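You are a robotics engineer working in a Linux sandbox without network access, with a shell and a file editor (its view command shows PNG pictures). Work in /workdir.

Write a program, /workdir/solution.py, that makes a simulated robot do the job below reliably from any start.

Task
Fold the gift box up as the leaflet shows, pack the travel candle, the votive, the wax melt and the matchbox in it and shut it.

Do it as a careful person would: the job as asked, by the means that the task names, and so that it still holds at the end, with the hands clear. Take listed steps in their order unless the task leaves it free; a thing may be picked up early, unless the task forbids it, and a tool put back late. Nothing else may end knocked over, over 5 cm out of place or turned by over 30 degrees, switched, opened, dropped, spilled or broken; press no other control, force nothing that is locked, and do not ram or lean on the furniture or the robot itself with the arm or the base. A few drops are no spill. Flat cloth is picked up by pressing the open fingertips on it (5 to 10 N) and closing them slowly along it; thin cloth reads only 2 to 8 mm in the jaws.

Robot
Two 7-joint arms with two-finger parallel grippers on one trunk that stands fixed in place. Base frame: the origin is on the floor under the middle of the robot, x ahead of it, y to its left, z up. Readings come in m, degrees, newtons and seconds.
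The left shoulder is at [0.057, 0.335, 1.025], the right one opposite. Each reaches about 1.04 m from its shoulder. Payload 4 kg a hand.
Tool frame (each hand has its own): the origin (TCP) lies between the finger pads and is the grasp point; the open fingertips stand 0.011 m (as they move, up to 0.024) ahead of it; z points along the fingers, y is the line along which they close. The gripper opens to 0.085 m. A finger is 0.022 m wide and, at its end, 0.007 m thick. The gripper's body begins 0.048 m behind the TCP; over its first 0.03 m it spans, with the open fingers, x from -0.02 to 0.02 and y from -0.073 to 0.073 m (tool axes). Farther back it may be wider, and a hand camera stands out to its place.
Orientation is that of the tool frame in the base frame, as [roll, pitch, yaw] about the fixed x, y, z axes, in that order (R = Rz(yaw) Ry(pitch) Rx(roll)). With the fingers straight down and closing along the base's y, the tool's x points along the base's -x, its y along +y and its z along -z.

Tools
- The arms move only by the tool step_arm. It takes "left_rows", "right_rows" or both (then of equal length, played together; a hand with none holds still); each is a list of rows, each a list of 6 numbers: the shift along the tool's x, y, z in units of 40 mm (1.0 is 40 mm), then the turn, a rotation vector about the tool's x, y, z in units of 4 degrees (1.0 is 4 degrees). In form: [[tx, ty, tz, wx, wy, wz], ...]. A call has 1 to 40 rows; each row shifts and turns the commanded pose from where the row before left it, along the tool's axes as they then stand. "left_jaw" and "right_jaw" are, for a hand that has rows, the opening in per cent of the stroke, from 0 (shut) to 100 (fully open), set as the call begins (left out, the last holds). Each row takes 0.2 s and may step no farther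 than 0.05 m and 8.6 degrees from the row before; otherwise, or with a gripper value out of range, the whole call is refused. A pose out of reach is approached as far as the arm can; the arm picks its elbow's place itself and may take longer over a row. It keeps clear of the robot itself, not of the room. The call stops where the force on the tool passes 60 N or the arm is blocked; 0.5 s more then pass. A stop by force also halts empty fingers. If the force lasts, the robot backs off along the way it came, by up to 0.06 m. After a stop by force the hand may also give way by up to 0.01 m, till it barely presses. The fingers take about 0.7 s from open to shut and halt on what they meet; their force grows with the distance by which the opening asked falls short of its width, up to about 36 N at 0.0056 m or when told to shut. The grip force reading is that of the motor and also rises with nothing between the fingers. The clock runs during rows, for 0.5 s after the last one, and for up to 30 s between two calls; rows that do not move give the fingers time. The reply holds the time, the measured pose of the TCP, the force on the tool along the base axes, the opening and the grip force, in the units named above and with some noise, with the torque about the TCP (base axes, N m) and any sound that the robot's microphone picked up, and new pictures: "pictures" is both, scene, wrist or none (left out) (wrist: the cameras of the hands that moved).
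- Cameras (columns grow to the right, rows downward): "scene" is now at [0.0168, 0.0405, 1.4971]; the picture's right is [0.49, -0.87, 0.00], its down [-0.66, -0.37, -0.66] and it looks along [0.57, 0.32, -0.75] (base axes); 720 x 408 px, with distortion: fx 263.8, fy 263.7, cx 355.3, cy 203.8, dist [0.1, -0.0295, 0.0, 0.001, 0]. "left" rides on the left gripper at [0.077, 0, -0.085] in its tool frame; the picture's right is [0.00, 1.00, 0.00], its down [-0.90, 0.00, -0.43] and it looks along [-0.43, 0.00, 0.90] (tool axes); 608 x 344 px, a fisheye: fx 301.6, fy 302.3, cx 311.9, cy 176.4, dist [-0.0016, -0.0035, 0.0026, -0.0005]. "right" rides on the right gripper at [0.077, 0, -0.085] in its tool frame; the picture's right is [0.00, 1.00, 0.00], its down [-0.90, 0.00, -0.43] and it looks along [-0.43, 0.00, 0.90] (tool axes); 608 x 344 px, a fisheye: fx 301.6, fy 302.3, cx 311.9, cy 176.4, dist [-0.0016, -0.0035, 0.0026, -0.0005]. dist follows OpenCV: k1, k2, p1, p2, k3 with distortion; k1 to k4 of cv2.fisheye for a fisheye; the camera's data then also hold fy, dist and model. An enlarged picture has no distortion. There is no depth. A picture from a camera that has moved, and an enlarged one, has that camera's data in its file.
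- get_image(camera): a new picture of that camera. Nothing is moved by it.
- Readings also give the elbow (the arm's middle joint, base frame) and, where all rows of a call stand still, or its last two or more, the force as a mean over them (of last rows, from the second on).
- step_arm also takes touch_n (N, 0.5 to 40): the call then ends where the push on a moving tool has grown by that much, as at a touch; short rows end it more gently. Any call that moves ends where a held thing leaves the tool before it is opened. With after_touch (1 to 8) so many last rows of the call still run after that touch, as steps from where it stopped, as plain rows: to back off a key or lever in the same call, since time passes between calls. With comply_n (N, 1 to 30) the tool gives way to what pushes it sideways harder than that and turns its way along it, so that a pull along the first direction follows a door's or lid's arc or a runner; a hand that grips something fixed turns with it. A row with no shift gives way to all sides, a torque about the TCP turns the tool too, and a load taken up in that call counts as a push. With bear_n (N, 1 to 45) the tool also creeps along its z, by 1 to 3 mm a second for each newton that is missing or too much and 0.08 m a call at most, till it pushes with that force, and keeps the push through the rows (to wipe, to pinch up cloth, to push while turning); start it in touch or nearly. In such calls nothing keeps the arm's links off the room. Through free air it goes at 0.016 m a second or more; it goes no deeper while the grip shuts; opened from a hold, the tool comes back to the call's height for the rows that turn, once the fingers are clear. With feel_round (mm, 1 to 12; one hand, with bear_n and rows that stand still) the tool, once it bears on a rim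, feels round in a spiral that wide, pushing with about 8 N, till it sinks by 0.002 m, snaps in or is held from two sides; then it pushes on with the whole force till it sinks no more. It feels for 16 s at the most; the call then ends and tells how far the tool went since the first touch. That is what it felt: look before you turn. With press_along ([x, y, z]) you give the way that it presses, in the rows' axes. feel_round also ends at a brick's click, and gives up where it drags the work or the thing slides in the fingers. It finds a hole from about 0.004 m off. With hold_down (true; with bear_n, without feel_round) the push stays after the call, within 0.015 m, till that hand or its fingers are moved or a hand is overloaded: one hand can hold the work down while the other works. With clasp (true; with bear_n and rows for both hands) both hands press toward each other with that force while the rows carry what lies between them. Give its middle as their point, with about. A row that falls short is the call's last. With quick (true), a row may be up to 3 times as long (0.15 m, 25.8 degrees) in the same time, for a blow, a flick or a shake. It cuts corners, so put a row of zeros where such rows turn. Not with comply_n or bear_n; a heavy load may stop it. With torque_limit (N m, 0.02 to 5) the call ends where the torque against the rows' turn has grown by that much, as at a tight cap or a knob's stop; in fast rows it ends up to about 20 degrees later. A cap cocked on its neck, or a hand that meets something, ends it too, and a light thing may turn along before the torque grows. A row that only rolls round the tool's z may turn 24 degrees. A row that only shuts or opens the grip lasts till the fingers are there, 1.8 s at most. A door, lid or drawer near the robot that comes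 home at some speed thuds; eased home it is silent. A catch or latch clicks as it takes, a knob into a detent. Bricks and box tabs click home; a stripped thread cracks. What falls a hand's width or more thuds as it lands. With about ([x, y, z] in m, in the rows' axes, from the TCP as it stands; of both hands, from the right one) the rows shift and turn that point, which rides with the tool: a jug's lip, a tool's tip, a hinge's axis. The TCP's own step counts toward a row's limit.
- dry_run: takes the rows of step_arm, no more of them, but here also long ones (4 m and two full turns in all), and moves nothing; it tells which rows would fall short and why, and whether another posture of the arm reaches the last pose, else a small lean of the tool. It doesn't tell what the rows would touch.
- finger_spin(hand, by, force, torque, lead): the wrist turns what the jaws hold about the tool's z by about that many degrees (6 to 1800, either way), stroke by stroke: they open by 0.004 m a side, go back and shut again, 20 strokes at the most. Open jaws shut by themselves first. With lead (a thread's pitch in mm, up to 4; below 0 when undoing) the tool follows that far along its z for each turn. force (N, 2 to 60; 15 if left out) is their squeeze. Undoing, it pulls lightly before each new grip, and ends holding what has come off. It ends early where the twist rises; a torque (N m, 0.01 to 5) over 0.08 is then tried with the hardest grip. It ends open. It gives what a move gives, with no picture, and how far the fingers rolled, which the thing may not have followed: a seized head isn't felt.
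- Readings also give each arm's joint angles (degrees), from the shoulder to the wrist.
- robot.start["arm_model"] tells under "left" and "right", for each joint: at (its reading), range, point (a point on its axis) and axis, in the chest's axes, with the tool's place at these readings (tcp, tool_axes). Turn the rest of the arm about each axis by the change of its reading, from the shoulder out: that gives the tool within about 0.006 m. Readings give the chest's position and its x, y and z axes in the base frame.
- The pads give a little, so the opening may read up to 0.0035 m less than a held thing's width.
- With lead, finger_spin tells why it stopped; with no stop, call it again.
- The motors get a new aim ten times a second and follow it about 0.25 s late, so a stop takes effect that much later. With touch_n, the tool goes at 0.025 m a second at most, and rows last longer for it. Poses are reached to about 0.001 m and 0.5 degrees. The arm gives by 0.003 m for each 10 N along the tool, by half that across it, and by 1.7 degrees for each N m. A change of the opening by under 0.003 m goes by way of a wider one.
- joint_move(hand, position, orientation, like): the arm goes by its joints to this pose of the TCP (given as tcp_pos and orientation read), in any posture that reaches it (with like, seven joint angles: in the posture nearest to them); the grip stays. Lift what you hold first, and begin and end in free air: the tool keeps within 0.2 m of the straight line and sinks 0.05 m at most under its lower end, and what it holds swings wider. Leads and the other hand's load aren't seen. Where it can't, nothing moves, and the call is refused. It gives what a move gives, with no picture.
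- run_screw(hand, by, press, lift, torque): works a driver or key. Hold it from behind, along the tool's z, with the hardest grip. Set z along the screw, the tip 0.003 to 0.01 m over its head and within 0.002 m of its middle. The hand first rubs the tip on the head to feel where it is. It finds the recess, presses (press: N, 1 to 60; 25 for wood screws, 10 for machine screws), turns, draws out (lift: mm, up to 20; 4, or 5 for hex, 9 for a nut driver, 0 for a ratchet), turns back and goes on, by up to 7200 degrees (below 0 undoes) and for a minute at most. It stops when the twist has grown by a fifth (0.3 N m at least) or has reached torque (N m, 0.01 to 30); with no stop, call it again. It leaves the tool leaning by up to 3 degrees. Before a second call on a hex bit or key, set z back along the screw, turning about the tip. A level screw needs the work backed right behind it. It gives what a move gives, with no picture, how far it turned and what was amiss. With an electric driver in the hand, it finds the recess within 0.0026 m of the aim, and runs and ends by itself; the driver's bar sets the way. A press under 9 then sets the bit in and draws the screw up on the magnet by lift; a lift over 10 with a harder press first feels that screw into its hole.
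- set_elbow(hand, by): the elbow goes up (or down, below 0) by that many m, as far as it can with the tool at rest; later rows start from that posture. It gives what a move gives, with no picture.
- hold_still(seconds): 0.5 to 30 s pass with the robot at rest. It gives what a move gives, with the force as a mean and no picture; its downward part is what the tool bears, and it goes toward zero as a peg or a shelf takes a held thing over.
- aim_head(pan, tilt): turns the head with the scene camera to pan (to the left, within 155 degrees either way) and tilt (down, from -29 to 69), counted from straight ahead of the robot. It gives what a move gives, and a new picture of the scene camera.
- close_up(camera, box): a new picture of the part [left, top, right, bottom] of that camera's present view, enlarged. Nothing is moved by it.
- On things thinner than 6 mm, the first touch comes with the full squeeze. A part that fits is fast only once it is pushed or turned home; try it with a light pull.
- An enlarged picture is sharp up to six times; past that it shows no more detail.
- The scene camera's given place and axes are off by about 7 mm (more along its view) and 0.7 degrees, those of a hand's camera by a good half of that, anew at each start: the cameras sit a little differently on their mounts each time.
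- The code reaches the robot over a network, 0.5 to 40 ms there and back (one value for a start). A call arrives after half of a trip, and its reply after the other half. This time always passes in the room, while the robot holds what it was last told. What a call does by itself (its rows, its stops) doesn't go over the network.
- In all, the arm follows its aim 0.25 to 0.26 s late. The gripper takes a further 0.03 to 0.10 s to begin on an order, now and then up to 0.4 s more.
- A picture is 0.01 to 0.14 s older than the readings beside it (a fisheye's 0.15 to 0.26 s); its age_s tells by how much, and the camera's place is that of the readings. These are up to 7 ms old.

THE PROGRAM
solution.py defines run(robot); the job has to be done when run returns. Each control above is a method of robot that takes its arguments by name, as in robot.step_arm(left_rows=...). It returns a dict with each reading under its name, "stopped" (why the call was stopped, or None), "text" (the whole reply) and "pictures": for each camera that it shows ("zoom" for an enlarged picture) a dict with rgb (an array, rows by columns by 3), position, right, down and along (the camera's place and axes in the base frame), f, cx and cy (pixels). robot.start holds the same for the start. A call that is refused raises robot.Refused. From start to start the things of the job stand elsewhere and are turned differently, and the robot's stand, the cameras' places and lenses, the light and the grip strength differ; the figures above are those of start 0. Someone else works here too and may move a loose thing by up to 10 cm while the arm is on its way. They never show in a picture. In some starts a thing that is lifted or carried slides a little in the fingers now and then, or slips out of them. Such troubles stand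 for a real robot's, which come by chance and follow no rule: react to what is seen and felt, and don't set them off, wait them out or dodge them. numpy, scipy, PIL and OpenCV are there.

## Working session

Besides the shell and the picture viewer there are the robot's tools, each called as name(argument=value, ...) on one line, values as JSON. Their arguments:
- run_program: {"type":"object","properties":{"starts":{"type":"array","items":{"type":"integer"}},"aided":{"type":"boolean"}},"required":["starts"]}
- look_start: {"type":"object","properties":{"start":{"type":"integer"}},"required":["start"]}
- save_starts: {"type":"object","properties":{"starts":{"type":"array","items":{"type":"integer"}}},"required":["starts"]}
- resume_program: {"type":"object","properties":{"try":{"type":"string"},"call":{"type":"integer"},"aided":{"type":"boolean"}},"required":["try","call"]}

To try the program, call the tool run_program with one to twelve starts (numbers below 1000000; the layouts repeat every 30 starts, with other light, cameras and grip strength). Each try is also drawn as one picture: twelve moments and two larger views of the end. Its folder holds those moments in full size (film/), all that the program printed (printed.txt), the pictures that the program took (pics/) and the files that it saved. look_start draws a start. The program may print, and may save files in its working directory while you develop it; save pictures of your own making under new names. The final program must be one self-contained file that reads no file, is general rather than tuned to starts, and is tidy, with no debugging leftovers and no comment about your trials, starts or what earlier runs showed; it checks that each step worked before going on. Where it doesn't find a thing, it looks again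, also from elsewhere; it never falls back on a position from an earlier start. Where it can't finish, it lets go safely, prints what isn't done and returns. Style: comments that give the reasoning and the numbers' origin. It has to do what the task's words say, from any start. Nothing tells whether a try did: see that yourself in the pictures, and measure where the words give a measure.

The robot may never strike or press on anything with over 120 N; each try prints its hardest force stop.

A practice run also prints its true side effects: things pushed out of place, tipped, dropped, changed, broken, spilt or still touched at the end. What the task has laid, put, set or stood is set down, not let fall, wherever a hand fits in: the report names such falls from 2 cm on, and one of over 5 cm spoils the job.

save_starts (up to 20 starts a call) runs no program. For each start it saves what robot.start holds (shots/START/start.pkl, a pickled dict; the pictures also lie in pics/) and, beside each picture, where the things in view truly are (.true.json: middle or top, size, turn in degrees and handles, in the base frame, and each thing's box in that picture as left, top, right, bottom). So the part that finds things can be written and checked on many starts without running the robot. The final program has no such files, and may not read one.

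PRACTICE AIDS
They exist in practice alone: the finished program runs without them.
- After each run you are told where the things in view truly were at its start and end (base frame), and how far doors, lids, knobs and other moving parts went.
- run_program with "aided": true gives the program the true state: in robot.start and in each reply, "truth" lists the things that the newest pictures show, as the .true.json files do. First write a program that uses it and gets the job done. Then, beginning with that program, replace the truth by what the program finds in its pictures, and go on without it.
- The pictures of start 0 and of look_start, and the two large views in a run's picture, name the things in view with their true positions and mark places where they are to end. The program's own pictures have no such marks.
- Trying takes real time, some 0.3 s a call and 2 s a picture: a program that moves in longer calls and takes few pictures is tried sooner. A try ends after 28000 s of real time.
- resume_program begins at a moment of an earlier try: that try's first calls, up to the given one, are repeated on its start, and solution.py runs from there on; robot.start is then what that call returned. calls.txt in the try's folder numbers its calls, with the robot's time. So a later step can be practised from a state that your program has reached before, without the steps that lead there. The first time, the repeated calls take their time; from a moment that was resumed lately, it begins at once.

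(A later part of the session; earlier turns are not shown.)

```bash
cd /workdir; cat src/60_*
```

```text
# ---------------------------------------------------------------------------------------------
# The folds as ways of the fingertips
# ---------------------------------------------------------------------------------------------
# A crease springs back by about half of its deepest bend, so a panel that is to stand upright is
# first laid right over. Shut fingers are 22 mm wide on their flat sides, and 14 mm thick at the
# bevelled end. The flat side lifts a cut edge by friction; the bevel would press it down.

HALF_WIDTH, HALF_THICK = 11.0, 7.0
HOVER = 70.0  # the fingertips' height between steps, well over the 38 mm walls


def profile(points, camera, x=0.0, tilt=0.0):
    """Stances from (y, z) points in one upright plane; the hand leans toward +y."""
    return stances([(x, y, z) for y, z in points], camera, tilt, 90)


def pressing_stances(spots, tilts, leans=range(0, 360, 20), cameras=range(0, 360, 30)):
    """Stances in which the lowest corner or edge of the shut fingertips is on one of the spots."""
    poses = np.array([stance(*choice) for choice in itertools.product(spots, cameras, tilts, leans)])
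    axes = tool_pose(poses, 0)[1]
    poses[:, :3] += (axes[:, :, :2] * (np.tanh(6 * axes[:, 2:, :2]) * (HALF_WIDTH, HALF_THICK))).sum(2)
    return poses


def clear_of_card(poses, states):
    """Those stances whose hand stays off the card's raised panels in all of these states."""
    points = np.vstack([Card(dict(state, x=0, y=0, z=0, yaw=0)).points() for state in states])
    tcp, axes = tool_pose(poses, 0)
    model = hand_spheres(0)
    centres = tcp[:, None] + model[:, :3] @ axes.transpose(0, 2, 1)
    gaps = cKDTree(points[points[:, 2] > 8]).query(centres)[0] - model[:, 3]
    return poses[(gaps.min(1) > 4) & ((centres[:, :, 2] - model[:, 3])[:, FINGER_SPHERES:].min(1) > 20)]


SIDES_UP = {f"{side} side": 90 for side in SIDE_NAME.values()}
EARS_IN = {name: 90 for name in PANELS if name.endswith("ear")}
TRAY = {**SIDES_UP, **EARS_IN, "front": 90, "top": 87, "inner": 92}
LID_READY = {**TRAY, "flap": 88, "left wing": 88, "right wing": 88}
LID_PANELS = ("back", "lid", "flap", "left wing", "right wing")


class Worker:
    """The hand that folds. Its ways are given in the fold's frame."""

    def __init__(self, scene, hand, frame, camera):
        self.scene, self.arms, self.hand, self.frame, self.camera = scene, scene.arms, hand, frame, camera

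    def go(self, way, opening=None, **options):
        return self.arms.go(self.hand, stances_placed(self.frame, way), opening, **options)

    def relax(self):
        self.arms.resync(self.hand)

    def lift_edge(self, hinge, length, push, top, camera, half=HALF_WIDTH):
        """Press against a flat panel's cut edge and take it along its arc, up to that angle.

        hinge is a frame whose y points out along the panel. The finger slides in on the table, as
        the edge is only 3 mm high.
        """
        arms, hand = self.arms, self.hand
        inward = toward(self.frame[3] + hinge[3] - 90)
        self.go(stances(placed(hinge, [(0, length + half + 5, z) for z in (50, 6)]), camera), wait=1)
        arms.touch(hand, -UP * 12)
        arms.bear(hand, -UP, 2, inward * 5, step=1, wait=1)
        arms.bear(hand, inward, push, wait=6)
        start = arms.stance(hand)
        arms.go(hand, [moved(start, inward * (length * (1 - np.cos(a)) + 1) + UP * length * np.sin(a))
                       for a in np.radians(np.arange(5, top + 1, 5))])


class Fold:
    """A step for two hands, in the box's frame.

    ways are the worker's whole ways, by the azimuth of its camera. holds are the stances from which
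    the other hand can hold the card down. presses are that hand's second stances, if it needs any.
    result holds the angles that the step should leave, sprung those that a failure leaves, and least
    those that count as done.
    """

    opening = 0.0
    force = 28.0  # the holder's push; with the table's friction it outweighs the worker's 18 N
    presses = None
    sprung = {}
    caution = 0.0  # more room between the arms, once one of them has been stopped

    def frame(self, card):
        return card.frame()

    def low_points(self, height=10):
        """Where the worker's fingertips come down below that height."""
        way = sampled(next(iter(self.ways.values())))
        return way[way[:, 2] < height, :3]

    def done(self, card):
        return all(card[name] >= angle for name, angle in self.least.items())

    def plan(self, planner, frame):
        """The margin, the worker, its camera's azimuth and the holder's stance that suit best."""
        best = (HOPELESS, None, None, None)
        sweeps = [(*planner.sweep(hand, stances_placed(frame, way), self.opening), hand, camera)
                  for hand in HANDS for camera, way in self.ways.items()]
        for margin, busy, hand, camera in sorted(sweeps, key=lambda sweep: -sweep[0]):
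            if margin > best[0]:
                busy = busy + (0, 0, 0, self.caution)
                beside, hold = planner.best_stance(other(hand), stances_placed(frame, self.holds), busy)
                margin = min(margin, beside + self.caution / 2)
            if margin > best[0] and self.presses is not None:
                margin = min(margin, planner.best_stance(other(hand), stances_placed(frame, self.presses), busy[-1])[0])
            if margin > best[0]:
                best = (margin, hand, camera, hold)
        return best


class Crease(Fold):
    """Lift a panel by its edge, get under it and lay it right over."""

    def __init__(self, name, length, push, spots, state):
        self.name, self.length, self.push = name, length, push
        self.task = f"fold up the {name}"
        self.result, self.least = {name: 86}, {name: 60}
        _, hinge, axis, outline = PANELS[name]
        middle = hinge + axis * ((outline.mean(0) - hinge) @ axis)
        self.hinge = vec(*middle[:2], 0, azimuth(np.cross(UP, axis)) - 90)
        # Places of the finger's inner corner. Let go, the lifted panel stays some 25 degrees up. The
        # corner then runs round the hinge on the panel's outer face, 6.5 mm from its edge.
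        radius = length - 6.5
        self.back_off = [(length + 4, 18), (length + 0.7 * push + 4, 6)]
        self.under = [(length + 2, 3), (length - 4, 5), (0.55 * length, 0.42 * length), (0.2 * length, 0.58 * length)]
        self.over = [self.on_face(angle, radius) for angle in (100, 115, 130, 145, 160, 170)]
        self.away = [self.on_face(angle, radius + more) for angle, more in ((150, 4), (120, 12), (100, 22))]
        self.hover = (length + 5, HOVER)
        points = [self.hover, (length + 20, 0), self.over[2], self.over[-1]]
        self.ways = {self.hinge[3] + side: self.stances(points, self.hinge[3] + side) for side in (90, -90)}
        states = [{**state, name: angle} for angle in (90, 130, 170)]
        self.holds = clear_of_card(pressing_stances(spots, (20, 28, 36)), states)

    def frame(self, card):
        return card.lid_frame() if self.name in LID_PANELS else card.frame()

    @staticmethod
    def on_face(angle, radius):
        return (radius * toward(angle) + THICK / 2 * toward(angle - 90))[:2] + (0, THICK / 2)

    def stances(self, corners, camera):
        """From places of the finger's inner corner, as distances out from the hinge and up."""
        return stances(placed(self.hinge, [(0, out + HALF_WIDTH, z) for out, z in corners]), camera)

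    def work(self, worker):
        camera = worker.camera
        if worker.scene.card[self.name] < 20:
            worker.lift_edge(self.hinge, self.length, self.push, 50, camera)
            worker.go(self.stances(self.back_off, camera), step=10)
            worker.relax()
        else:
            worker.go(self.stances(self.back_off, camera), step=20)
        worker.go(self.stances(self.under + self.over, camera), step=6)
        worker.arms.bear(worker.hand, -UP, 20, wait=3)
        worker.go(self.stances(self.away + [self.hover], camera), step=14)


def side_crease(sx):
    """The ears meet the flat card when their wall is laid over. That stops it early and bends them outward."""
    name = SIDE_NAME[sx]
    fold = Crease(f"{name} side", SIDE_EDGE - SIDE_HINGE, 14, [(-30 * sx, y, THICK) for y in (-25, 0, 25)], SIDES_UP)
    fold.result = {f"{name} side": 81, f"{name} front ear": -25, f"{name} back ear": -25}
    return fold


def wing_crease(sx):
    return Crease(f"{SIDE_NAME[sx]} wing", WING_EDGE - WING_HINGE, 18, [(-25 * sx, y, THICK) for y in (140, 170)], LID_READY)


def flap_crease():
    return Crease("flap", FLAP_EDGE - FLAP_HINGE, 18, [(x, 140, THICK) for x in (-25, 0, 25)], TRAY)


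class Ears(Fold):
    """Sweep the two ears of a standing side wall round, and pinch them flat against its inside.

    Only the full bend leaves an ear square. One that overhangs the back wall's crease jams that wall.
    """

    opening = 56.0

    def __init__(self, sx):
        self.sx = sx
        self.task = f"turn in the {SIDE_NAME[sx]} ears"
        self.names = {sy: f"{SIDE_NAME[sx]} {end} ear" for sy, end in ((-1, "front"), (1, "back"))}
        self.result, self.least = dict.fromkeys(self.names.values(), 88), dict.fromkeys(self.names.values(), 72)
        outline = [(115, 0, HOVER), (115, 58, 8), (74, 97, 7), (52, 84, 9), (68, 0, 9)]
        points = [(sx * x, sy * y, z) for sy in (-1, 1) for x, y, z in outline]
        self.ways = {camera: stances(points, camera) for camera in (-90, 90)}
        holds = pressing_stances([(-32 * sx, 0, THICK)], (20, 28, 36))
        self.holds = clear_of_card(holds, [{**SIDES_UP, **EARS_IN}])

    def work(self, worker):
        def go(points, opening=None, **options):
            worker.go(stances(np.multiply(points, (self.sx, sy, 1)), worker.camera), opening, **options)

        # An arc of 36 mm round the ear's hinge, high enough to clear the flat card.
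        angles = vec(-68, -48, -30, -14, 0, 11, 22, 35, 50)
        radii = np.interp(angles, (-68, -48, 0, 35), (39, 36, 35.5, 37))
        arc = vec(74, EAR_HINGE, 7) + radii[:, None] * toward(90 + angles)
        for sy, name in self.names.items():
            if worker.scene.card[name] < self.least[name]:
                go([(115, 56, 52), (115, 58, 8)], 0, step=25)
                go(arc, step=14)
                # The open fingers pass to either side of the wall, and the inner one takes the ear along.
                go([(68, 82, 9)], self.opening, step=8, wait=1)
                go([(68, 38, 9)], step=10)
                go([(69.5, 38, 9)], 4, wait=4)
                go([(68, 38, 9)], self.opening, wait=1)
                go([(68, 82, 9), (68, 82, 52)], step=14)
        go([(90, 40, HOVER)], 0)


class Front(Fold):
    """Raise the front wall, roll the inner wall over it, pinch the two together and press the tabs home."""

    task = "fold the front wall over and lock it"
    result, least = {"front": 89, "top": 87, "inner": 92, **dict.fromkeys([*SIDES_UP, "left front ear", "right front ear"], 89)}, {"front": 75}
    sprung = {"front": 52, "top": 35, "inner": 68}
    opening = 8.0
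    # Places of the finger's inner corner. The inner wall is lifted first and then pushed on, which
    # raises the front wall too and ends with the inner wall hanging into the box.
    back_off = [(-133, 32), (-148, 20), (-148, 5)]
    roll = [(-132, 5), (-125, 15), (-114, 31), (-100, 44), (-88, 51), (-73, 56), (-58, 57), (-45, 54),
            (-40, 48), (-38, 42), (-38, 37)]

    def __init__(self):
        points = [(-155, HOVER), (-160, 5), (-100, 50), (-49, 37)]
        # The hand rolls with its flat side and then turns a quarter, to close across the wall.
        self.ways = {(camera, camera + quarter): np.vstack([profile(points, camera), self.spun([(-47, 37), (-60, 12)], camera + quarter)])
                     for camera in (-90, 90) for quarter in (90, -90)}
        spots = [(x, y, THICK) for x, y in ((-18, 36), (0, 38), (18, 36))]
        self.holds = clear_of_card(pressing_stances(spots, (20, 28, 36)), [TRAY])
        # The presser lays its 22 mm edge across the wall's ridge; a corner would slide off it.
        self.presses = np.vstack([pressing_stances([(54 * sx, -57, WALL_HEIGHT)], (30, 36, 42), [lean], (lean - 90, lean + 90))
                                  for sx in (-1, 1) for lean in 90 - 90 * sx + vec(-30, -15, 0, 15, 30)])

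    @staticmethod
    def spun(points, camera):
        """Stances for the pinch. They lie off the middle, toward the camera, to leave room for the presser."""
        return profile(points, camera, 28 * toward(camera)[0])

    def work(self, worker):
        camera, spun = worker.camera
        card = worker.scene.card
        if card["front"] + card["top"] + card["inner"] < 20:
            worker.lift_edge(vec(0, -102, 0, 180), 37, 10, 70, camera)
            worker.go(profile(np.subtract(self.back_off, (HALF_WIDTH, 0)), camera), step=12)
            worker.relax()
        else:
            worker.go(profile(np.subtract(self.back_off[1:], (HALF_WIDTH, 0)), camera), step=20)
        worker.go(profile(np.subtract(self.roll, (HALF_WIDTH, 0)), camera), step=8, wait=1)
        worker.go(self.spun([(-47, 37)], spun))
        worker.go(self.spun([(-53, 37), (-53, 15)], spun), 30, step=4, wait=1)
        worker.go(self.spun([(-60.7, 12)], spun), self.opening, step=3, wait=3)
        self.press_home(worker)
        worker.arms.grip(worker.hand, 30, wait=2)
        worker.go(self.spun([(-60.7, HOVER)], spun), step=20)

    def press_home(self, worker):
        """The other hand presses on the wall's top until the tabs click into their slots."""
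        arms, presser = worker.arms, other(worker.hand)
        arms.lift(presser, HOVER - 10)
        planner = worker.scene.planner(worker.scene.card.changed(self.result))
        pose = worker.scene.planner().best_stance(presser, stances_placed(worker.frame, self.presses), arms.spheres(worker.hand))[1]
        planner.travel({presser: moved(pose, UP * 22)}, stay=[worker.hand])
        arms.touch(presser, -UP * 26)
        for force in (18, 32, 44):
            arms.bear(presser, -UP, force, wait=6)
        arms.lift(presser, 40)


LID_TILT = 40.0  # a hand that leans back this far gets its fingertip under the lid, and its body stays clear


def behind_lid(back, lid, distance):
    """(y, z) of leaning fingertips that touch the lid's outer face that far from its hinge."""
    angle = back + lid
    reach = THICK / 2 + HALF_WIDTH * abs(np.sin(np.radians(angle - 180 + LID_TILT)))
    return lid_point(back, lid, distance) + reach * toward(angle - 90)[:2]


def leaning_way(points, camera):
    return profile(points, camera, tilt=LID_TILT)


def get_under_lid(worker, length):
    """Bring the leaning fingertips behind the end of a lid of that length, first lifting one that lies too low."""
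    card, camera, end = worker.scene.card, worker.camera, LID_HINGE + length
    if lid_point(card["back"], card["lid"], length)[1] < 24:
        worker.lift_edge(vec(0, 85, 0, 0), end - 85, 6, 45, camera)
        worker.go(profile([(end - 25, 100), (end + 5, 65), (end + 25, 45)], camera), step=15)
        worker.relax()
    worker.go(leaning_way([(end + 22, 45), (end + 22, 10)], camera), step=20)


class Back(Fold):
    """Push the lid up from behind, and then the back wall itself against the ears."""

    task = "raise the back wall"
    result, least = {"back": 47, "lid": 24}, {"back": 30}
    sprung = {"back": 5, "lid": 15}
    # The fingertip stays near the lid's end until the lid is steeper than the hand.
    rise = [(222, 10)] + [behind_lid(*place) for place in ((12, 10, 116), (28, 18, 116), (42, 26, 110), (52, 34, 90), (62, 38, 55))]
    wall = [behind_lid(75, 32, 20), (BACK_HINGE + 10, 24)]

    def __init__(self):
        self.ways = {camera: np.vstack([profile([(262, HOVER), (262, 0), (210, 110)], camera),
                                        leaning_way([(266, 10), *self.rise[1::2], self.wall[-1], (230, 150)], camera)])
                     for camera in (-90, 90)}
        states = [{**TRAY, "back": back, "lid": lid} for back, lid in ((10, 50), (45, 45), (60, 60), (90, 35))]
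        spots = [(x, y, THICK) for x in (-25, 0, 25) for y in (-12, 8)]
        self.holds = clear_of_card(pressing_stances(spots, (20, 28, 36)), states)

    def work(self, worker):
        get_under_lid(worker, FLAP_EDGE - LID_HINGE)
        worker.go(leaning_way(self.rise + self.wall, worker.camera), step=12, wait=2)
        worker.go(leaning_way(self.wall[:1] + self.rise[:1:-1] + [(230, 150)], worker.camera), step=16)


class LayBack(Fold):
    """Lay the lid back on the table, where its flap and wings can be creased.

    The back wall does not stay up by itself until the lid is shut.
    """

    task = "lay the lid back"
    result, least = {"back": 7, "lid": 4}, {"back": 0, "lid": 0}
    arc = [(70, 205), (70, 150)] + [(BACK_HINGE, 4) + (radius * toward(angle))[:2] - (HALF_WIDTH, 0) for angle, radius in
                                    ((80, 130), (60, 130), (45, 132), (30, 134), (15, 136), (0, 136))]

    def __init__(self):
        self.ways = {camera: profile(self.arc[::2] + [(190, 3), (120, 3)], camera) for camera in (-90, 0, 180)}
        spots = [(x, y, THICK) for x in (-25, 0, 25) for y in (-12, 8)]
        self.holds = clear_of_card(pressing_stances(spots, (20, 28, 36)), [{**TRAY, **Back.result}])

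    def done(self, card):
        return card["back"] + card["lid"] < 30

    def work(self, worker):
        worker.go(profile(self.arc + [(180, 22), (120, 30)], worker.camera), step=15)
        worker.go(profile([(120, 2)], worker.camera), step=6, wait=2)
        worker.go(profile([(130, HOVER + 10)], worker.camera), step=20)


class Shut(Fold):
    """Push the lid over from behind, while the other hand stands on the front wall as a shoehorn for the flap."""

    task = "shut the lid"
    result, least = {"back": 89, "lid": 90}, {"back": 75, "lid": 78}
    sprung = {"back": 48, "lid": 48}
    force = 20.0
    rise = [(200, 10)] + [behind_lid(*place) for place in ((15, 8, 90), (30, 15, 90), (45, 25, 80), (58, 32, 58), (72, 38, 50))]
    over = [behind_lid(*place) for place in ((84, 45, 52), (88, 55, 55), (88, 65, 58), (88, 74, 60), (88, 82, 62))]

    def __init__(self):
        self.ways = {camera: np.vstack([profile([(240, HOVER), (240, 0), (190, 95)], camera),
                                        leaning_way([(240, 10), *self.rise[1::2], *self.over[::2]], camera)])
                     for camera in (-90, 90)}
        self.holds = np.array([stance((x, -64, WALL_HEIGHT), -90, tilt, lean)
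                               for x in (-25, 0, 25) for tilt, lean in ((18, -90), (22, -120), (22, -60))])

    def work(self, worker):
        arms, camera = worker.arms, worker.camera
        get_under_lid(worker, FLAP_HINGE - LID_HINGE)
        worker.go(leaning_way(self.rise, camera), step=12)
        for place in self.over:
            worker.go(leaning_way([place], camera), step=6)
        arms.lift(other(worker.hand), 45)
        worker.go(leaning_way([behind_lid(90, 90, 66)], camera), step=3)
        arms.bear(worker.hand, -UP, 20, wait=6)
        arms.lift(worker.hand, 60)
```

```bash
cd /workdir; cat src/50_* src/90_* dev.py x3.py x2.py
```

```text
# ---------------------------------------------------------------------------------------------
# Moving the arms
# ---------------------------------------------------------------------------------------------

STROKE = 85.0
ROW_SHIFT, ROW_TURN, ROWS_PER_CALL = 40.0, 4.0, 40  # step_arm's units and its longest call
# A row may go 50 mm and 8.6 degrees; a leaning hand's rows come out up to a sixth over their stances'.
FAST_STEP, FAST_TURN = 42.0, 7.2
AMPLE, HOPELESS = 16.0, -100.0  # margins beyond which more, or less, makes no difference


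class Arms:
    """Sends ways of stances to the robot and keeps track of the poses that it aims at."""

    def __init__(self, robot):
        self.robot = robot
        self.reading = robot.start
        self.opening = {hand: min(self.width(hand), STROKE) for hand in HANDS}
        self.aim = {hand: self.measured(hand) for hand in HANDS}

    def measured(self, hand):
        axes = Rotation.from_euler("xyz", self.reading[f"{hand}_orientation"], degrees=True).as_matrix()
        return vec(*self.reading[f"{hand}_tcp_pos"]) * 1000, axes

    def width(self, hand):
        return self.reading[f"{hand}_gripper_width"] * 1000

    def force(self, hand):
        return vec(*self.reading.get(f"{hand}_mean force", self.reading[f"{hand}_wrist_force"]))

    def elbow(self, hand):
        return vec(*self.reading[f"{hand}_elbow"]) * 1000

    def tip(self, hand):
        tcp, axes = self.measured(hand)
        return tcp + axes[:, 2] * tip_length(self.width(hand))

    def spheres(self, hand):
        tcp, axes = self.measured(hand)
        return arm_spheres(hand, tcp[None], axes[None], self.width(hand), self.elbow(hand)[None])[0]

    def stance(self, hand, opening=None):
        pose = stance_of(*self.aim[hand], self.opening[hand] if opening is None else opening)
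        return unwound(hand, pose, self.reading[f"{hand}_joint angles"][6])

    def resync(self, *hands):
        """Aim where the hands are. In free air this drops the offset that a push has left behind."""
        for hand in hands:
            self.aim[hand] = self.measured(hand)

    def move(self, ways, openings=None, step=30.0, wait=0, **options):
        """Play a list of stances for each hand given; True if a touch ended it early."""
        self.opening.update(openings or {})
        tracks = {}
        for hand, way in ways.items():
            way = np.vstack([self.stance(hand), way])
            way[1:, 5] += wrap(way[1, 5] - way[0, 5]) - (way[1, 5] - way[0, 5])
            tracks[hand] = subdivided(way, step_counts(way, step, FAST_TURN))
        count = max(map(len, tracks.values())) + wait
        tracks = {hand: track[np.minimum(np.arange(count), len(track) - 1)] for hand, track in tracks.items()}
        arguments = {f"{hand}_jaw": 100 * width / STROKE for hand, width in (openings or {}).items()}
        for first in range(0, count, ROWS_PER_CALL):
            for hand, track in tracks.items():
                tcp, axes = tool_pose(track[first:first + ROWS_PER_CALL], self.opening[hand])
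                back = np.concatenate([self.aim[hand][1][None], axes[:-1]]).transpose(0, 2, 1)
                shifts = (back @ np.diff(np.vstack([self.aim[hand][0], tcp]), axis=0)[:, :, None])[:, :, 0]
                turns = Rotation.from_matrix(back @ axes).as_rotvec(degrees=True)
                arguments[f"{hand}_rows"] = np.hstack([shifts / ROW_SHIFT, turns / ROW_TURN]).round(6).tolist()
                self.aim[hand] = (tcp[-1], axes[-1])
            self.reading = self.robot.step_arm(**arguments, **options)
            stopped = self.reading["stopped"] or ""
            if stopped or "out of reach" in self.reading["text"]:
                self.resync(*ways)
                if "touch_n" in options and "changed" in stopped:
                    return True
                if "held thing left" not in stopped:
                    raise Blocked(stopped or "a pose was out of reach")
                # Card that was only pressed counts as held too. The way is clear either way, and
                # whoever carries a thing checks the grip at its end.
                row = min(first + int(re.search(r"row (\d+)", stopped).group(1)), count - 1)
                return self.move({hand: track[row:] for hand, track in tracks.items()}, step=step + 3, **options)
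            if "bear_n" in options:  # a bearing tool creeps by itself, so only its reading tells where it is
                self.aim.update({hand: (self.measured(hand)[0], self.aim[hand][1]) for hand in ways})
        return False

    def go(self, hand, way, opening=None, **options):
        return self.move({hand: way}, None if opening is None else {hand: opening}, **options)

    def shift(self, hand, by, opening=None, **options):
        return self.go(hand, moved(self.stance(hand, opening), by), opening, **options)

    def grip(self, hand, opening, wait=3):
        self.shift(hand, 0 * UP, opening, wait=wait)

    def touch(self, hand, by, force=3):
        """Go slowly until something is felt; False if nothing was."""
        return self.shift(hand, by, step=2, touch_n=force)

    def bear(self, hand, direction, force, by=0 * UP, **options):
        """Push that hard in a direction of the base frame."""
        along = (direction @ self.aim[hand][1]).tolist()
        self.shift(hand, by, bear_n=force, press_along=along, **options)

    def lift(self, hand, by=55):
        """Go up by that much. After a push the first part of the way only unloads the arm, so it may take two goes."""
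        height = self.tip(hand)[2] + by
        for _ in range(2):
            if self.tip(hand)[2] < height - 6:
                self.shift(hand, UP * (height - self.tip(hand)[2]), step=20)
                self.resync(hand)

    def level_elbow(self, hand, tolerance=90):
        """Bring the elbow back up if it has swung away from where the plans expect it."""
        tcp, axes = self.measured(hand)
        expected = joint_angles(hand, tcp[None], axes[None])[1][0]
        if np.linalg.norm(expected - self.elbow(hand)) > tolerance:
            self.reading = self.robot.set_elbow(hand=hand, by=0.3)
            self.resync(hand)


def way_through(poses, is_clear):
    """A way from the first stance to the second by any of the others. Legs are tested only when needed."""
    rows = np.maximum(cdist(poses[:, :3], poses[:, :3]) / FAST_STEP, cdist(poses[:, 3:], poses[:, 3:]) / FAST_TURN)
    cost = rows ** 2 + 0.1  # short legs between clear stances are the likeliest to be clear
    passed = set()
    for _ in range(150):
        before, path = dijkstra(cost, indices=1, return_predecessors=True)[1], [0]
        while path[-1] > 1 or len(path) == 1:
            path.append(before[path[-1]])
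        if path[-1] != 1:
            return None
        for leg in set(zip(path, path[1:])) - passed:
            if is_clear(poses[list(leg)]):
                passed.add(leg)
            else:
                cost[leg] = cost[leg[::-1]] = np.inf
        if passed.issuperset(zip(path, path[1:])):
            way = [0]
            while way[-1] != 1:
                way.append(next(i for i in path[::-1] if (way[-1], i) in passed or is_clear(poses[[way[-1], i]])))
            return poses[way]
    return None


class Planner:
    """Finds postures and ways that keep the arms off each other and off what is on the table."""

    def __init__(self, arms, table, points):
        self.arms, self.table = arms, table
        self.points = points
        self.tree = cKDTree(points)

    def including(self, *points):
        return Planner(self.arms, self.table, np.vstack([self.points, *points]))

    def room_gap(self, spheres):
        bulk = spheres[..., FINGER_SPHERES:, :]
        return np.minimum(point_gap(spheres, self.tree), (bulk[..., 2] - bulk[..., 3]).min(-1) - self.table)

    def clearance_test(self, hand, ends, opening, others, load):
        """A test for stances: are they in reach and 10 mm from everything, or near an end of the way that isn't?"""
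        def margins(poses):
            spare, spheres, _ = postures(hand, poses, opening)
            gaps = [spare + 16, self.room_gap(spheres), sphere_gap(spheres, others) - 8]
            if load is not None:
                gaps.append(self.tree.query(poses[:, None, :3] + load, distance_upper_bound=60)[0].min(1) + 6)
            return np.array(gaps)

        def test(poses):
            needed = (at_ends[:, None] + 0.15 * cdist(poses[:, :3], ends[:, :3])).min(2)
            return (margins(poses) >= np.minimum(needed, 12) - 2).all(0)

        at_ends = margins(ends)
        return test

    def route(self, hand, start, goal, opening, others, load=None):
        """A clear way: straight, over a height, or through seeded random stances. None if there is none."""
        ends = np.array([start, goal])
        test = self.clearance_test(hand, ends, opening, others, load)
        random = np.random.default_rng(0)
        # A load stays low if it can, so that it can't fall far.
        for height in (110, 200, 340) if load is None else (0, 110, 200):
            above = np.array([moved(pose, UP * max(self.table + height - pose[2], 0)) for pose in ends])
            for way in (ends, np.array([start, *above, goal])):
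                if test(sampled(way)).all():
                    return way
            if load is not None or height > 300:
                scatter = (130, 130, 0, 25, 25, 40) if load is None else (130, 130, 0, 0, 0, 20)
                poses = start + random.uniform(-0.3, 1.3, (500, 6)).clip(0, 1) * (goal - start)
                poses += random.normal(0, scatter, (500, 6)) * random.uniform(0, 1, (500, 1))
                poses[:, 2] = random.uniform(ends[:, 2].min(), above[:, 2].max(), 500)
                way = way_through(np.vstack([ends, above, poses[test(poses)][:200]]), lambda leg: test(sampled(leg)).all())
                if way is not None:
                    return way
        return None

    def parking_stance(self, hand, busy):
        """An upright stance on the arm's own side, well above the work and away from some spheres."""
        arms, side = self.arms, MIRROR[hand][1]
        poses = np.array([stance((x, y * side, self.table + z), 0)
                          for z in (220, 320) for x, y in ((400, 470), (280, 480), (340, 620), (200, 740))])
        spare, spheres, _ = postures(hand, poses)
        margins = np.min([4 * spare + 20, self.room_gap(spheres), sphere_gap(spheres, busy) - 40], 0)
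        poses = poses[np.argsort(-np.minimum(margins, 40), kind="stable")]
        for pose in poses:
            if self.route(hand, arms.stance(hand), unwound(hand, pose), arms.opening[hand], arms.spheres(other(hand))) is not None:
                return pose
        return poses[0]

    def park(self, hand):
        self.travel({hand: self.parking_stance(hand, self.arms.spheres(other(hand)))})

    def legs(self, order, openings, load):
        """The ways for moves made one after the other, or None if one of them isn't clear."""
        here = {hand: self.arms.stance(hand, openings[hand]) for hand in HANDS}
        bulk = {hand: self.arms.spheres(hand) for hand in HANDS}
        legs = []
        for hand, goal in order:
            goal = unwound(hand, goal)
            there = postures(hand, goal, openings[hand])[1][0]
            if sphere_gap(there, bulk[other(hand)]) < -5:
                return None
            way = self.route(hand, here[hand], goal, openings[hand], bulk[other(hand)], load.get(hand))
            if way is None:
                return None
            legs.append((hand, way))
            here[hand], bulk[hand] = goal, there
        return legs

    def can_overlap(self, legs, openings):
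        """Whether two arms' ways stay apart when they are played together, row for row."""
        tracks = [sampled(way, FAST_STEP, FAST_TURN) for _, way in legs]
        rows = np.arange(max(map(len, tracks)))
        a, b = (postures(hand, track[np.minimum(rows, len(track) - 1)], openings[hand])[1]
                for (hand, _), track in zip(legs, tracks))
        gaps = np.array([sphere_gap(one, two) for one, two in zip(a, b)])
        return gaps.min() >= min(25, gaps[0] - 1, gaps[-1] - 1)

    def orders(self, goals, stay):
        """The orders in which hands can go to their goals: directly, and then with arms stepping aside first."""
        direct = [list(order) for order in itertools.permutations(goals.items())]
        yield from direct
        busy = {hand: np.vstack([self.arms.spheres(hand), *postures(hand, goals.get(hand, self.arms.stance(hand)))[1]]) for hand in HANDS}
        parks = [(hand, self.parking_stance(hand, busy[other(hand)])) for hand in HANDS if hand not in stay]
        yield from (list(first) + order for count in (1, 2) for first in itertools.permutations(parks, count)
                    for order in direct if first[-1][0] != order[0][0])

    def travel(self, goals, openings=None, load=None, stay=()):
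        """Take hands through free air to stances."""
        self.arms.resync(*goals)
        widths = {**self.arms.opening, **(openings or {})}
        legs = next(filter(None, (self.legs(order, widths, load or {}) for order in self.orders(goals, stay))), None)
        if legs is None:
            raise Failed("found no free way for the arms")
        together = len(legs) == 2 and self.can_overlap(legs, widths)
        for group in [legs] if together else [[leg] for leg in legs]:
            ways = {hand: sampled(way, FAST_STEP, FAST_TURN)[1:] for hand, way in group}
            jaws = {hand: width for hand, width in (openings or {}).items() if hand in ways}
            self.arms.move(ways, jaws, step=FAST_STEP + 3, wait=1)
            self.arms.resync(*ways)
            for hand in ways:
                self.arms.level_elbow(hand)

    def sweep(self, hand, way, opening=0.0):
        """The margin of a worker's way, and the spheres that it sweeps.

        A margin counts mm of clearance or half degrees at a joint, whichever are fewer.
        """
        spare, spheres, joints = postures(hand, sampled(way, 35, 25), opening)
        if spare.min() < -20 or np.abs(np.diff(joints[:, 6])).max(initial=0) > 180:
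            return HOPELESS, spheres
        return min(2 * spare.min(), self.room_gap(spheres).min(), AMPLE), spheres

    def best_stance(self, hand, poses, busy, opening=0.0):
        """The margin and the best of some stances beside the spheres of the other arm."""
        spare, spheres, _ = postures(hand, poses, opening)
        # Of equally free stances: the most upright, which slips least, and the nearest.
        change = wrap(poses[:, 3:] - self.arms.stance(hand)[3:])
        effort = 0.08 * np.linalg.norm(poses[:, 3:5], axis=1) + 0.01 * np.linalg.norm(change, axis=1)
        margins = np.minimum(2 * spare, AMPLE)
        order = np.argsort(effort - margins)
        best, best_score = order[0], -np.inf
        for part in np.array_split(order, len(order) // 40 + 1):
            if margins[part[0]] - effort[part[0]] <= best_score:
                break
            gaps = np.minimum(self.room_gap(spheres[part]), sphere_gap(spheres[part], busy) - 5)
            margins[part] = np.minimum(margins[part], gaps)
            pick = part[np.argmax(margins[part] - effort[part])]
            if margins[pick] - effort[pick] > best_score:
                best, best_score = pick, margins[pick] - effort[pick]
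        return margins[best], poses[best]
# ---------------------------------------------------------------------------------------------
# The job
# ---------------------------------------------------------------------------------------------

class Job:
    def __init__(self, robot):
        self.arms = Arms(robot)
        self.scene = Scene(robot, self.arms)
        self.handler, self.stager = Handler(self.scene), None
        # In the leaflet's order.
        self.folds = [side_crease(1), side_crease(-1), Ears(1), Ears(-1), Front(), Back(), LayBack(),
                      flap_crease(), wing_crease(1), wing_crease(-1), Shut()]

    def steps(self):
        return [self.find_things, self.prepare] + [self.fold_next] * (len(self.folds) - 1) + [self.pack_next] * len(SLOTS) + [self.fold_next]

    def left_to_do(self):
        folds = [fold.task for fold in self.folds]
        return folds[:-1] + [f"pack the {name}" for name in SLOTS if name not in self.scene.packed] + folds[-1:]

    def find_things(self):
        """A first look and touch correct the scene camera; the second look then maps the table truly."""
        scene = self.scene
        scene.survey()
        scene.calibrate(min(HANDS, key=lambda hand: np.linalg.norm(scene.card.frame()[:3] - SHOULDER * MIRROR[hand])))
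        scene.survey()
        self.stager = Stager(scene, self.handler)

    def prepare(self):
        self.choose_side()
        self.stager.stage(self.folds)
        self.scene.calibrate(other(self.scene.calibrated[0]))

    def choose_side(self):
        """Of a left and a right fold, the one that is in better reach comes first."""
        pair = self.folds[:2]
        if len({fold.task.replace("left", "right") for fold in pair}) == 1:
            self.folds[:2] = sorted(pair, key=lambda fold: -min(self.stager.margin(self.scene.card.frame(), fold), GOOD_MARGIN))

    def pack_next(self):
        if not self.scene.packed:
            self.stager.stage(self.folds)
        self.handler.pack(next(name for name in SLOTS if name not in self.scene.packed))

    def take_hold(self, fold):
        """Hold the card down for a fold, with the working hand over its start."""
        scene, arms = self.scene, self.arms
        for _ in range(5):
            self.stager.stage(self.folds)
            planned = fold.frame(scene.card)
            _, hand, camera, hold = fold.plan(scene.planner(), planned)
            if hand is None:
                break
            holder, over = other(hand), np.r_[hold[:2], planned[2] + HOVER, hold[3:]]
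            scene.planner(scene.card).travel({holder: over, hand: stances_placed(planned, fold.ways[camera][0])}, dict.fromkeys(HANDS, 0))
            for each in HANDS:
                arms.level_elbow(each, 25)
            scene.look([*HANDS, "scene"])
            frame = fold.frame(scene.card)
            if np.linalg.norm(frame[:2] - planned[:2]) > 12 or abs(wrap(frame[3] - planned[3])) > 6:
                continue
            hold = stances_placed(vec(*frame[:3], frame[3] - planned[3]), moved(hold, -planned[:3]))
            arms.go(holder, [moved(hold, UP * 45), moved(hold, UP * 10)], step=20)
            arms.touch(holder, -UP * 16)
            arms.bear(holder, -UP, fold.force, wait=6, hold_down=True, **({"comply_n": 1} if fold.force > 20 else {}))
            scene.look([hand])
            return Worker(scene, hand, fold.frame(scene.card), camera)
        raise Failed("the arms can't both reach the box")

    def fold_next(self):
        self.choose_side()
        scene, arms, fold = self.scene, self.arms, self.folds[0]
        trouble = "the card did not stay folded"
        for _ in range(4):
            worker = self.take_hold(fold)
            try:
                fold.work(worker)
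                worker.relax()
                holder = other(worker.hand)
                arms.lift(holder, scene.card["z"] + HOVER - arms.tip(holder)[2])
            except Blocked as stop:
                trouble = stop
                self.withdraw()
                fold.caution += 20
            scene.look([*HANDS, "scene"], fold)
            if fold.done(scene.card):
                del self.folds[0]
                return
        raise Failed(trouble)

    def withdraw(self):
        """Set down whatever is held, let go and take both hands up."""
        arms = self.arms
        for hand in HANDS * 2:  # one arm may have to wait until the other is out of its way
            try:
                arms.resync(hand)
                if arms.width(hand) > max(arms.opening[hand] + 2, 25):
                    arms.touch(hand, -UP * 200)
                if arms.width(hand) > THICK / 2 and (arms.width(hand) > arms.opening[hand] + 1 or arms.opening[hand] < 12):
                    arms.grip(hand, min(arms.width(hand) + 14, STROKE))
                if self.scene.card:
                    arms.lift(hand, self.scene.card["z"] + 130 - arms.tip(hand)[2])
            except (Failed, arms.robot.Refused) as trouble:
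                print(f"The {hand} hand could not withdraw: {trouble}")


def run(robot):
    job = Job(robot)
    try:
        for step in job.steps():
            step()
    except (Failed, robot.Refused) as trouble:
        print(f"Stopped: {trouble}. Not done: {'; '.join(job.left_to_do())}.")
    job.withdraw()


import builtins, pickle, time, traceback, zlib, base64, os
np.set_printoptions(suppress=True, precision=1, linewidth=200)
def log(*a):
    with open('log.txt','a') as f: builtins.print(f'[{ROBOT.n} {ROBOT.time:.0f}s]' if ROBOT else '',*a,file=f)
ROBOT=None
TRUE_NAME={'front wall':'front','wall top':'top','inner wall':'inner','back wall':'back','lid flap':'flap','left lid wing':'left wing','right lid wing':'right wing'}
TRUTH={}
def note(r):
    tr=r.get('truth') or []
    if isinstance(tr,dict): tr=tr.get('things',tr)
    fresh={t['name']:t for t in tr}; TRUTH.update(fresh); return fresh
def true_values(T):
    v={TRUE_NAME.get(n[9:],n[9:]):t['now'] for n,t in T.items() if 'now' in t and n.startswith('gift box')}
    b=T.get('gift box')
    if b: v.update(x=b['centre'][0]*1000,y=b['centre'][1]*1000,z=740.,yaw=b['yaw'],base=-b['tilt'])
    return v
def abbr(n): return n if ' ' not in n else ''.join(w[0] for w in n.split()).upper()
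def short(v): return ' '.join(f"{abbr(n)}={a:.0f}" for n,a in v.items())
def versus(card):
    t=true_values(TRUTH); out=[]
    if 'x' in t: out.append(f"at {card.frame()[[0,1,3]].round()} err {local(card.frame(),(t['x'],t['y'],740))[:2]} {wrap(t['yaw']-card['yaw']):.1f}")
    else: out.append(f"at {card.frame()}")
    out+=[f"{abbr(n)}={card[n]:.0f}"+(f"/{t[n]:.0f}" if n in t and abs(t[n]-card[n])>2.5 else '') for n in PANELS if abs(card[n])>2 or abs(t.get(n,0))>2]
    return ' '.join(out)
VIEWS=[]
def spy(robot):
    class R:
        def __getattr__(s,n):
            f=getattr(robot,n)
            if not callable(f) or n=='Refused': return f
            def call(**k):
                r=f(**k); s.n+=1; s.fresh=note(r) or s.fresh; s.time=r.get('time',s.time)
                for l in r['text'].split('\n'):
                    if l.startswith('heard') or 'out of reach' in l and n!='set_elbow': log('   ',l[:150])
                if n=='set_elbow': log('    elbow',k['hand'])
                if r.get('stopped') and 'changed' not in r['stopped']: log('    STOP',r['stopped'][:150])
                return r
            return call
    r=R(); r.n=0; r.fresh=note(robot.start); r.time=robot.start['time']; return r
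_view=Scene.view
def view(self,camera,picture=None):
    v=_view(self,camera,picture); P=dict(v.picture); P['rgb']=cv2.imencode('.png',np.asarray(P['rgb']))[1]
    VIEWS.append(dict(n=self.robot.n,cam=camera,pic=P,mount=v.mount,error=v.error.copy(),bulk=np.vstack([self.arms.spheres(h) for h in HANDS]),truth=dict(TRUTH),fresh=list(self.robot.fresh),card=self.card and dict(self.card.values)))
    return v
Scene.view=view
def hook(cls,name,after):
    f=getattr(cls,name)
    def g(self,*a,**k):
        t=time.process_time(); r=f(self,*a,**k); after(self,r,time.process_time()-t,*a,**k); return r
    setattr(cls,name,g)
def things_text(sc):
    return ' '.join(f"{abbr(n)}{(vec(*TRUTH[n]['centre'])*1000-t.foot)[:2] if n in TRUTH else t.foot[:2]}" for n,t in sc.things.items())
hook(Scene,'look',lambda s,r,t,cams,changed=None:log(f"  look{len(cams)}{' preview' if len(cams)==3 and not changed and r>.7 else ''} {r:.2f}",versus(s.card)))
hook(Scene,'survey',lambda s,r,t:log(f"  survey {t:.1f}s",versus(s.card),things_text(s)))
hook(Scene,'calibrate',lambda s,r,t,h:log(f"  calib {r} {t:.1f}s",versus(s.card)))
hook(Stager,'working_place',lambda s,r,t,f:log(f"  stageplan {t:.1f}s goal",r,[round(s.margin(r,x)) for x in f]))
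hook(Handler,'pick',lambda s,r,t,name,hand,*a:log(f"  pick {name} {hand}",r and (r[0].foot,name in TRUTH and (vec(*TRUTH[name]['centre'])*1000-r[0].foot)[:2],r[1][3:]),round(s.arms.width(hand),1)))
hook(Handler,'set_down',lambda s,r,t,hand,thing,grasp,foot,turned:log(f"  set_down {thing.name} {foot} high {r}"))
hook(Handler,'find_again',lambda s,r,t,name,hand:log(f"  find_again {name}",things_text(s.scene)))
hook(Job,'take_hold',lambda s,r,t,fold:log(f"  hold {t:.1f}s worker {r.hand} cam {r.camera} margin {LAST[0]:.0f} holder",local(r.frame,s.arms.tip(other(r.hand))),s.arms.stance(other(r.hand))[3:],s.arms.force(other(r.hand))))
LAST=[0]
hook(Fold,'plan',lambda s,r,t,*a:LAST.__setitem__(0,r[0]))
def state(job):
    sc=job.scene; w=sc.wide; g=dict(sc.ground.__dict__); g.pop('view'); grid=g.pop('grid')
    return zlib.compress(pickle.dumps(dict(errors=sc.errors,card=sc.card.values,folds=[f.task for f in job.folds],calibrated=sc.calibrated,opening=job.arms.opening,ground=g,reading={k:v for k,v in job.arms.reading.items() if k not in ("pictures","truth")},
        things={n:(t.foot,t.heading) for n,t in sc.things.items()},packed={n:(t.foot,t.heading) for n,t in sc.packed.items()},
        wide={**w.picture,'rgb':cv2.imencode('.jpg',np.asarray(w.picture['rgb']))[1]})))
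def restore(job,blob):
    d=pickle.loads(zlib.decompress(blob)); sc=job.scene
    sc.errors=d['errors']; sc.card=Card(d['card']); sc.errors={k:v[:6] for k,v in sc.errors.items()}; sc.calibrated=d.get('calibrated',[]); by={f.task:f for f in job.folds}; job.folds=[by[t] for t in d.get('folds',by)]; job.arms.opening=d['opening']; job.arms.resync(*HANDS)
    sc.things={n:Thing(n,*v) for n,v in d['things'].items()}; sc.packed={n:Thing(n,*v) for n,v in d['packed'].items()}
    sc.wide=View({**d['wide'],'rgb':cv2.imdecode(d['wide']['rgb'],1)},'scene',np.eye(3),sc.errors['scene'],np.zeros((0,4)))
    g=sc.ground=TableMap.__new__(TableMap); g.__dict__.update(d['ground']); g.view=sc.wide; g.grid=plane_grid(vec(500,-100,g.level),900,5.)
    job.stager=Stager(sc,job.handler)
RESUME=None; UNTIL=99; EXPERIMENT=None
def run(robot):
    global ROBOT
    robot=ROBOT=spy(robot); job=Job(robot); first=0; steps=job.steps()
    if RESUME: first,robot.n,blob=RESUME; restore(job,base64.b64decode(blob))
    try:
        if EXPERIMENT: EXPERIMENT(job)
        else:
          for k,step in list(enumerate(steps))[first:UNTIL]:
            log('STEP',k,step.__name__,job.left_to_do()[0]); step()
            open(f'ck_{k+1:02d}_{robot.n}.bin','wb').write(state(job))
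          log('ALL DONE')
    except Exception as e:
        log('FAILED',repr(e)[:150],' < '.join(f'{f.name}:{f.lineno}' for f in traceback.extract_tb(e.__traceback__)[::-1] if f.name!='g'))
        if job.scene.ground and job.scene.ground.points is not None: open(f'ck_99_{robot.n}.bin','wb').write(state(job))
    pickle.dump(VIEWS,open('views.pkl','wb'))
    if not EXPERIMENT: job.withdraw()
def tracer(job,names,cams=('zoom',)):
    """log the true state after every move"""
    sc,arms=job.scene,job.arms
    def trace(tag=''):
        seen={}
        for c in cams:
            sc.close_up(placed(sc.card.frame(),(0,30,30)),170) if c=='zoom' else sc.view(c)
            seen.update(ROBOT.fresh)
        t=true_values(TRUTH); f=true_values(seen); F=vec(t['x'],t['y'],740,t['yaw']); R=turn_about(UP,F[3])
        log(tag,' '.join(f"{h[0].upper()}{local(F,arms.tip(h))}F{(arms.force(h)@R).round()}" for h in HANDS if arms.tip(h)[2]<900),f"w{arms.width('left'):.0f},{arms.width('right'):.0f}",
            ' '.join(f"{abbr(n)}={t[n]:.0f}"+'?'*(n not in f) for n in names if n in t),'box',local(sc.card.frame(),F[:3])[:2],round(wrap(F[3]-sc.card['yaw']),1))
    return trace
def traced(job,cls,names,cams=('zoom',),meth='work'):
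    trace=tracer(job,names,cams); w=getattr(cls,meth); m=Arms.move
    def work(self,*a,**k):
        def move(s,*a,**k):
            r=m(s,*a,**k); fr=[f for f in traceback.extract_stack() if f.name not in('move','go','shift','g','bear','touch','grip','lift')][-1]; trace(f'{fr.name}:{fr.lineno}'); return r
        Arms.move=move
        try: return w(self,*a,**k)
        finally: Arms.move=m
    setattr(cls,meth,work)
_init=Job.__init__
def __init__(job,robot):
    _init(job,robot)
    for c in (Back,LayBack): traced(job,c,['base','back','lid','flap','left back ear','right back ear'])
    traced(job,Shut,['base','back','lid','flap','left wing','right wing','left back ear','right back ear','left side'])
Job.__init__=__init__
def EXPERIMENT(job):
    traced(job,Front,['base','front','top','inner','left side','right side','left front ear','right front ear'],('zoom','left'),'press_home')
    for k in range(4): job.fold_next(); open(f'ck_{k+7:02d}_{ROBOT.n}.bin','wb').write(state(job)); log('STEP',k+7)
```

```bash
cd /workdir; cat src/70_* ; cat L M
```

```text
# ---------------------------------------------------------------------------------------------
# Keeping track of the table, the box and the things
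# ---------------------------------------------------------------------------------------------

USUAL_TABLE = 740.0  # only the first guess at its height; pictures and a touch correct it
TALLEST = 320.0  # until the table is mapped, the hands stay this high over it
# Stances that take the arms out of the scene camera's sight, tried in turn.
OUT_OF_SIGHT = [{"left": (360, 600), "right": (150, -730)}, {"left": (150, 730), "right": (360, -600)}]


class Scene:
    """What the robot knows of the room, and the looking that keeps it up to date."""

    def __init__(self, robot, arms):
        self.robot, self.arms = robot, arms
        self.errors = {camera: np.zeros(6) for camera in (*HANDS, "scene")}
        self.card = self.ground = self.wide = None
        self.things, self.packed = {}, {}
        self.calibrated = []

    def view(self, camera, picture=None):
        if picture is None:
            picture = self.robot.get_image(camera=camera)["pictures"][camera]
        mount = np.eye(3) if camera == "scene" else self.arms.measured(camera)[1]
        blockers = [self.arms.spheres(hand) for hand in HANDS]
        return View(picture, camera, mount, self.errors[camera], np.vstack(blockers))

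    def close_up(self, centre, half):
        """The scene camera's view of that many mm to either side of a point."""
        rows, columns = self.wide.labels.shape
        wide = min(self.wide.picture["f"] * half / np.linalg.norm(centre - self.wide.eye()) * 1.15, columns / 2)
        size = vec(wide, min(0.6 * wide, rows / 2))
        middle = self.wide.project(centre).clip(size, vec(columns, rows) - size)
        box = np.r_[middle - size, middle + size].round().astype(int).tolist()
        return self.view("scene", self.robot.close_up(camera="scene", box=box)["pictures"]["zoom"])

    def planner(self, card=None, without=None):
        """A planner that avoids the fixed things, the loose ones but one, and the card if given."""
        things = [thing.points() for name, thing in {**self.things, **self.packed}.items() if name != without]
        return Planner(self.arms, self.card["z"], np.vstack([self.ground.points, *things] + ([card.points()] if card else [])))

    def survey(self):
        """Find the blank, the four things and the room that the table leaves."""
        pan, tilt = self.arms.reading["head pan, tilt"]
        table, doubt = (self.card["z"], 0.01) if self.card else (USUAL_TABLE, 20)
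        planner = self.planner() if self.card else Planner(self.arms, table + TALLEST - 100, np.zeros((1, 3)))
        for parks, aside in zip(OUT_OF_SIGHT * 3, (0, 0, 35, -35, 70, -70)):
            planner.travel({hand: stance((x, y, table + TALLEST), np.sign(y) * 90) for hand, (x, y) in parks.items()})
            if aside:
                self.robot.aim_head(pan=pan + aside, tilt=min(tilt, 50))
            self.wide = self.view("scene")
            self.card = find_blank(self.wide, table, doubt)
            if self.card is None:
                continue
            self.ground = TableMap(self.wide, self.card)
            self.things = {}
            if self.search_things(THINGS):
                self.ground.complete(self.things.values())
                return
        raise Failed("could not find the blank" if self.card is None else
                     "could not find the " + ", ".join(name for name in THINGS if name not in self.things))

    def search_things(self, names):
        """Look for things in close-ups all round the box; True if all were found."""
        middle, missing = self.card.points().mean(0) * (1, 1, 0) + UP * self.card["z"], list(names)
        for shift, half in [(0 * UP, 480)] + [(toward(angle) * 300, 330) for angle in range(0, 360, 60)]:
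            view = self.close_up(middle + shift, half)
            for name in list(missing):
                thing = find_thing(view, name, self.ground, middle + shift, half + 70, 2.0)
                if thing:
                    self.things[name] = thing
                    missing.remove(name)
            if not missing:
                return True
        return False

    def notice_moved_things(self, view):
        """Someone else may move a thing by up to 100 mm."""
        for name, known in self.things.items():
            thing = find_thing(view, name, self.ground, known.foot, 130, 2.0)
            if thing and np.linalg.norm(thing.foot - known.foot) > 20:
                self.things[name] = thing

    def calibrate(self, hand):
        """Fit a hand camera's mount, and the scene camera's, to views of the flat blank from three sides."""
        for _ in range(3):
            views = []
            heading = azimuth(self.card.frame()[:3] - SHOULDER * MIRROR[hand])
            planner = self.planner()
            for side, height in ((90, 200), (-90, 170), (0, 130)):
                middle = placed(self.card.frame(), (0, 40, height))
                poses = np.array([stance(middle - toward(heading) * back, heading + side, tilt, heading + 180)
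                                  for back in range(30, 330, 30) for tilt in (0, 25)])
                margins = [planner.sweep(hand, [pose])[0] for pose in poses]
                planner.travel({hand: poses[np.argmax(np.minimum(margins, 6))]}, {hand: 0})
                self.arms.grip(hand, 0, wait=1)
                views.append(self.view(hand))
            self.card = self.refound(views[-1:])
            if not self.calibrated:
                self.feel_height(hand)
            planner.park(hand)
            views.append(self.close_up(placed(self.card.frame(), (0, 50, 0)), 300))
            self.card = self.refound(views[-1:])
            # A view from before someone moved the blank would spoil the fit.
            if all(np.linalg.norm((self.refound([view]).frame() - self.card.frame())[:2]) < 35 for view in views):
                self.card, share, _ = fitted(self.card, views, dict(x=20, y=20, yaw=5), self.errors)
                if share > 0.8:
                    self.calibrated.append(hand)
                    return
                self.errors[hand][:] = self.errors["scene"][:] = 0
        raise Failed("the pictures of the blank do not agree")

    def feel_height(self, hand):
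        """A touch on the blank gives the table's height."""
        arms, planner = self.arms, self.planner()
        spots = [spot for spot in placed(self.card.frame(), [(x, y, 30) for x in (-30, 30) for y in (-30, 20, 150)])
                 if self.ground.at(self.ground.room, spot) > 15]
        poses = np.array([stance(spot, camera) for spot in spots for camera in range(0, 360, 45)])
        planner.travel({hand: planner.best_stance(hand, poses, arms.spheres(other(hand)))[1]})
        if not arms.touch(hand, -UP * 55):
            raise Failed("felt no table under the blank")
        self.card = self.card.changed({"z": arms.tip(hand)[2] - THICK})
        arms.lift(hand)

    def refound(self, views, trial=None):
        """The card, which may have been moved by a hand's width."""
        trial = trial or self.card
        card, share, _ = fitted(trial, views, dict(x=15, y=15, yaw=5))
        if share > 0.75:
            return card
        for reach, step in ((120, 15), (60, 8), (24, 4)):
            for name, scale in (("x", 1), ("y", 1), ("yaw", 0.4)):
                trial = scanned(trial, views, name, trial[name] + np.arange(-reach, reach + 1, step) * scale, 0)
        trial, trial_share, _ = fitted(trial, views, dict(x=15, y=15, yaw=8))
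        return trial if trial_share > share + 0.15 else card

    def look(self, cameras, fold=None):
        """Fit the card to new pictures. If a fold has just been tried, its panels may stand at any angle."""
        middle = self.card.points().mean(0)
        views = [self.close_up(middle, 330) if camera == "scene" else self.view(camera)
                 for camera in cameras if camera in (*self.calibrated, "scene")]
        card, share = self.refitted(self.card, views, fold)
        if share < 0.6:
            if "scene" not in cameras:
                views.append(self.close_up(middle, 330))
            card, share = max((card, share), self.refitted(self.refound(views, card), views, fold), key=lambda fit: fit[1])
        self.card = card
        for view in views:
            if view.camera == "scene":
                self.notice_moved_things(view)
        return share

    @staticmethod
    def refitted(card, views, fold):
        # Panels that stand free can give by a few degrees; flat ones lie on the table.
        spread = dict(x=6, y=6, yaw=3, **{name: 3 for name in PANELS if abs(card[name]) > 2})
        if fold:
            spread.update(dict.fromkeys(fold.result, 5))
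            outcomes = [fitted(card.changed(angles), views, spread)[0] for angles in (fold.result, fold.sprung)]
            card = max(outcomes, key=lambda outcome: agreement(outcome, views))
            for name in fold.least:
                card = scanned(card, views, name, range(-40 * (name in EARS_IN), 125, 8), 5)
        return fitted(card, views, spread)[:2]
#!/bin/bash
# usage: L start [first step] [v] -> lines of the newest log of that start
d=$(ls -d /workdir/runs/*_start$1 | tail -1); echo $d
( if [ -n "$2" ] && grep -q "STEP $2 " $d/log.txt; then sed -n "/STEP $2 /,\$p" $d/log.txt; elif [ -n "$2" ] && [ "$2" != 0 ]; then tail -n 8 $d/log.txt; else cat $d/log.txt; fi ) | ( if [ "$3" = v ]; then cat; else grep -v "look1\|elbow\|preview"; fi ) | sed 's/array(//g;s/)//g;s/  */ /g;s/\[ /[/g;s/ \]/]/g;s/\.\([] ,]\)/\1/g' | cut -c1-330; tail -n 3 $d/printed.txt
#!/bin/bash
/workdir/L $1 | sed 's/ IW=9.//;s/ LBE=8.//;s/ RBE=8.//;s/ FW=[89].//;s/ [LR]S=8.//g;s/ WT=8.//;s/ [LR]FE=[89].//g' | grep -v via
```

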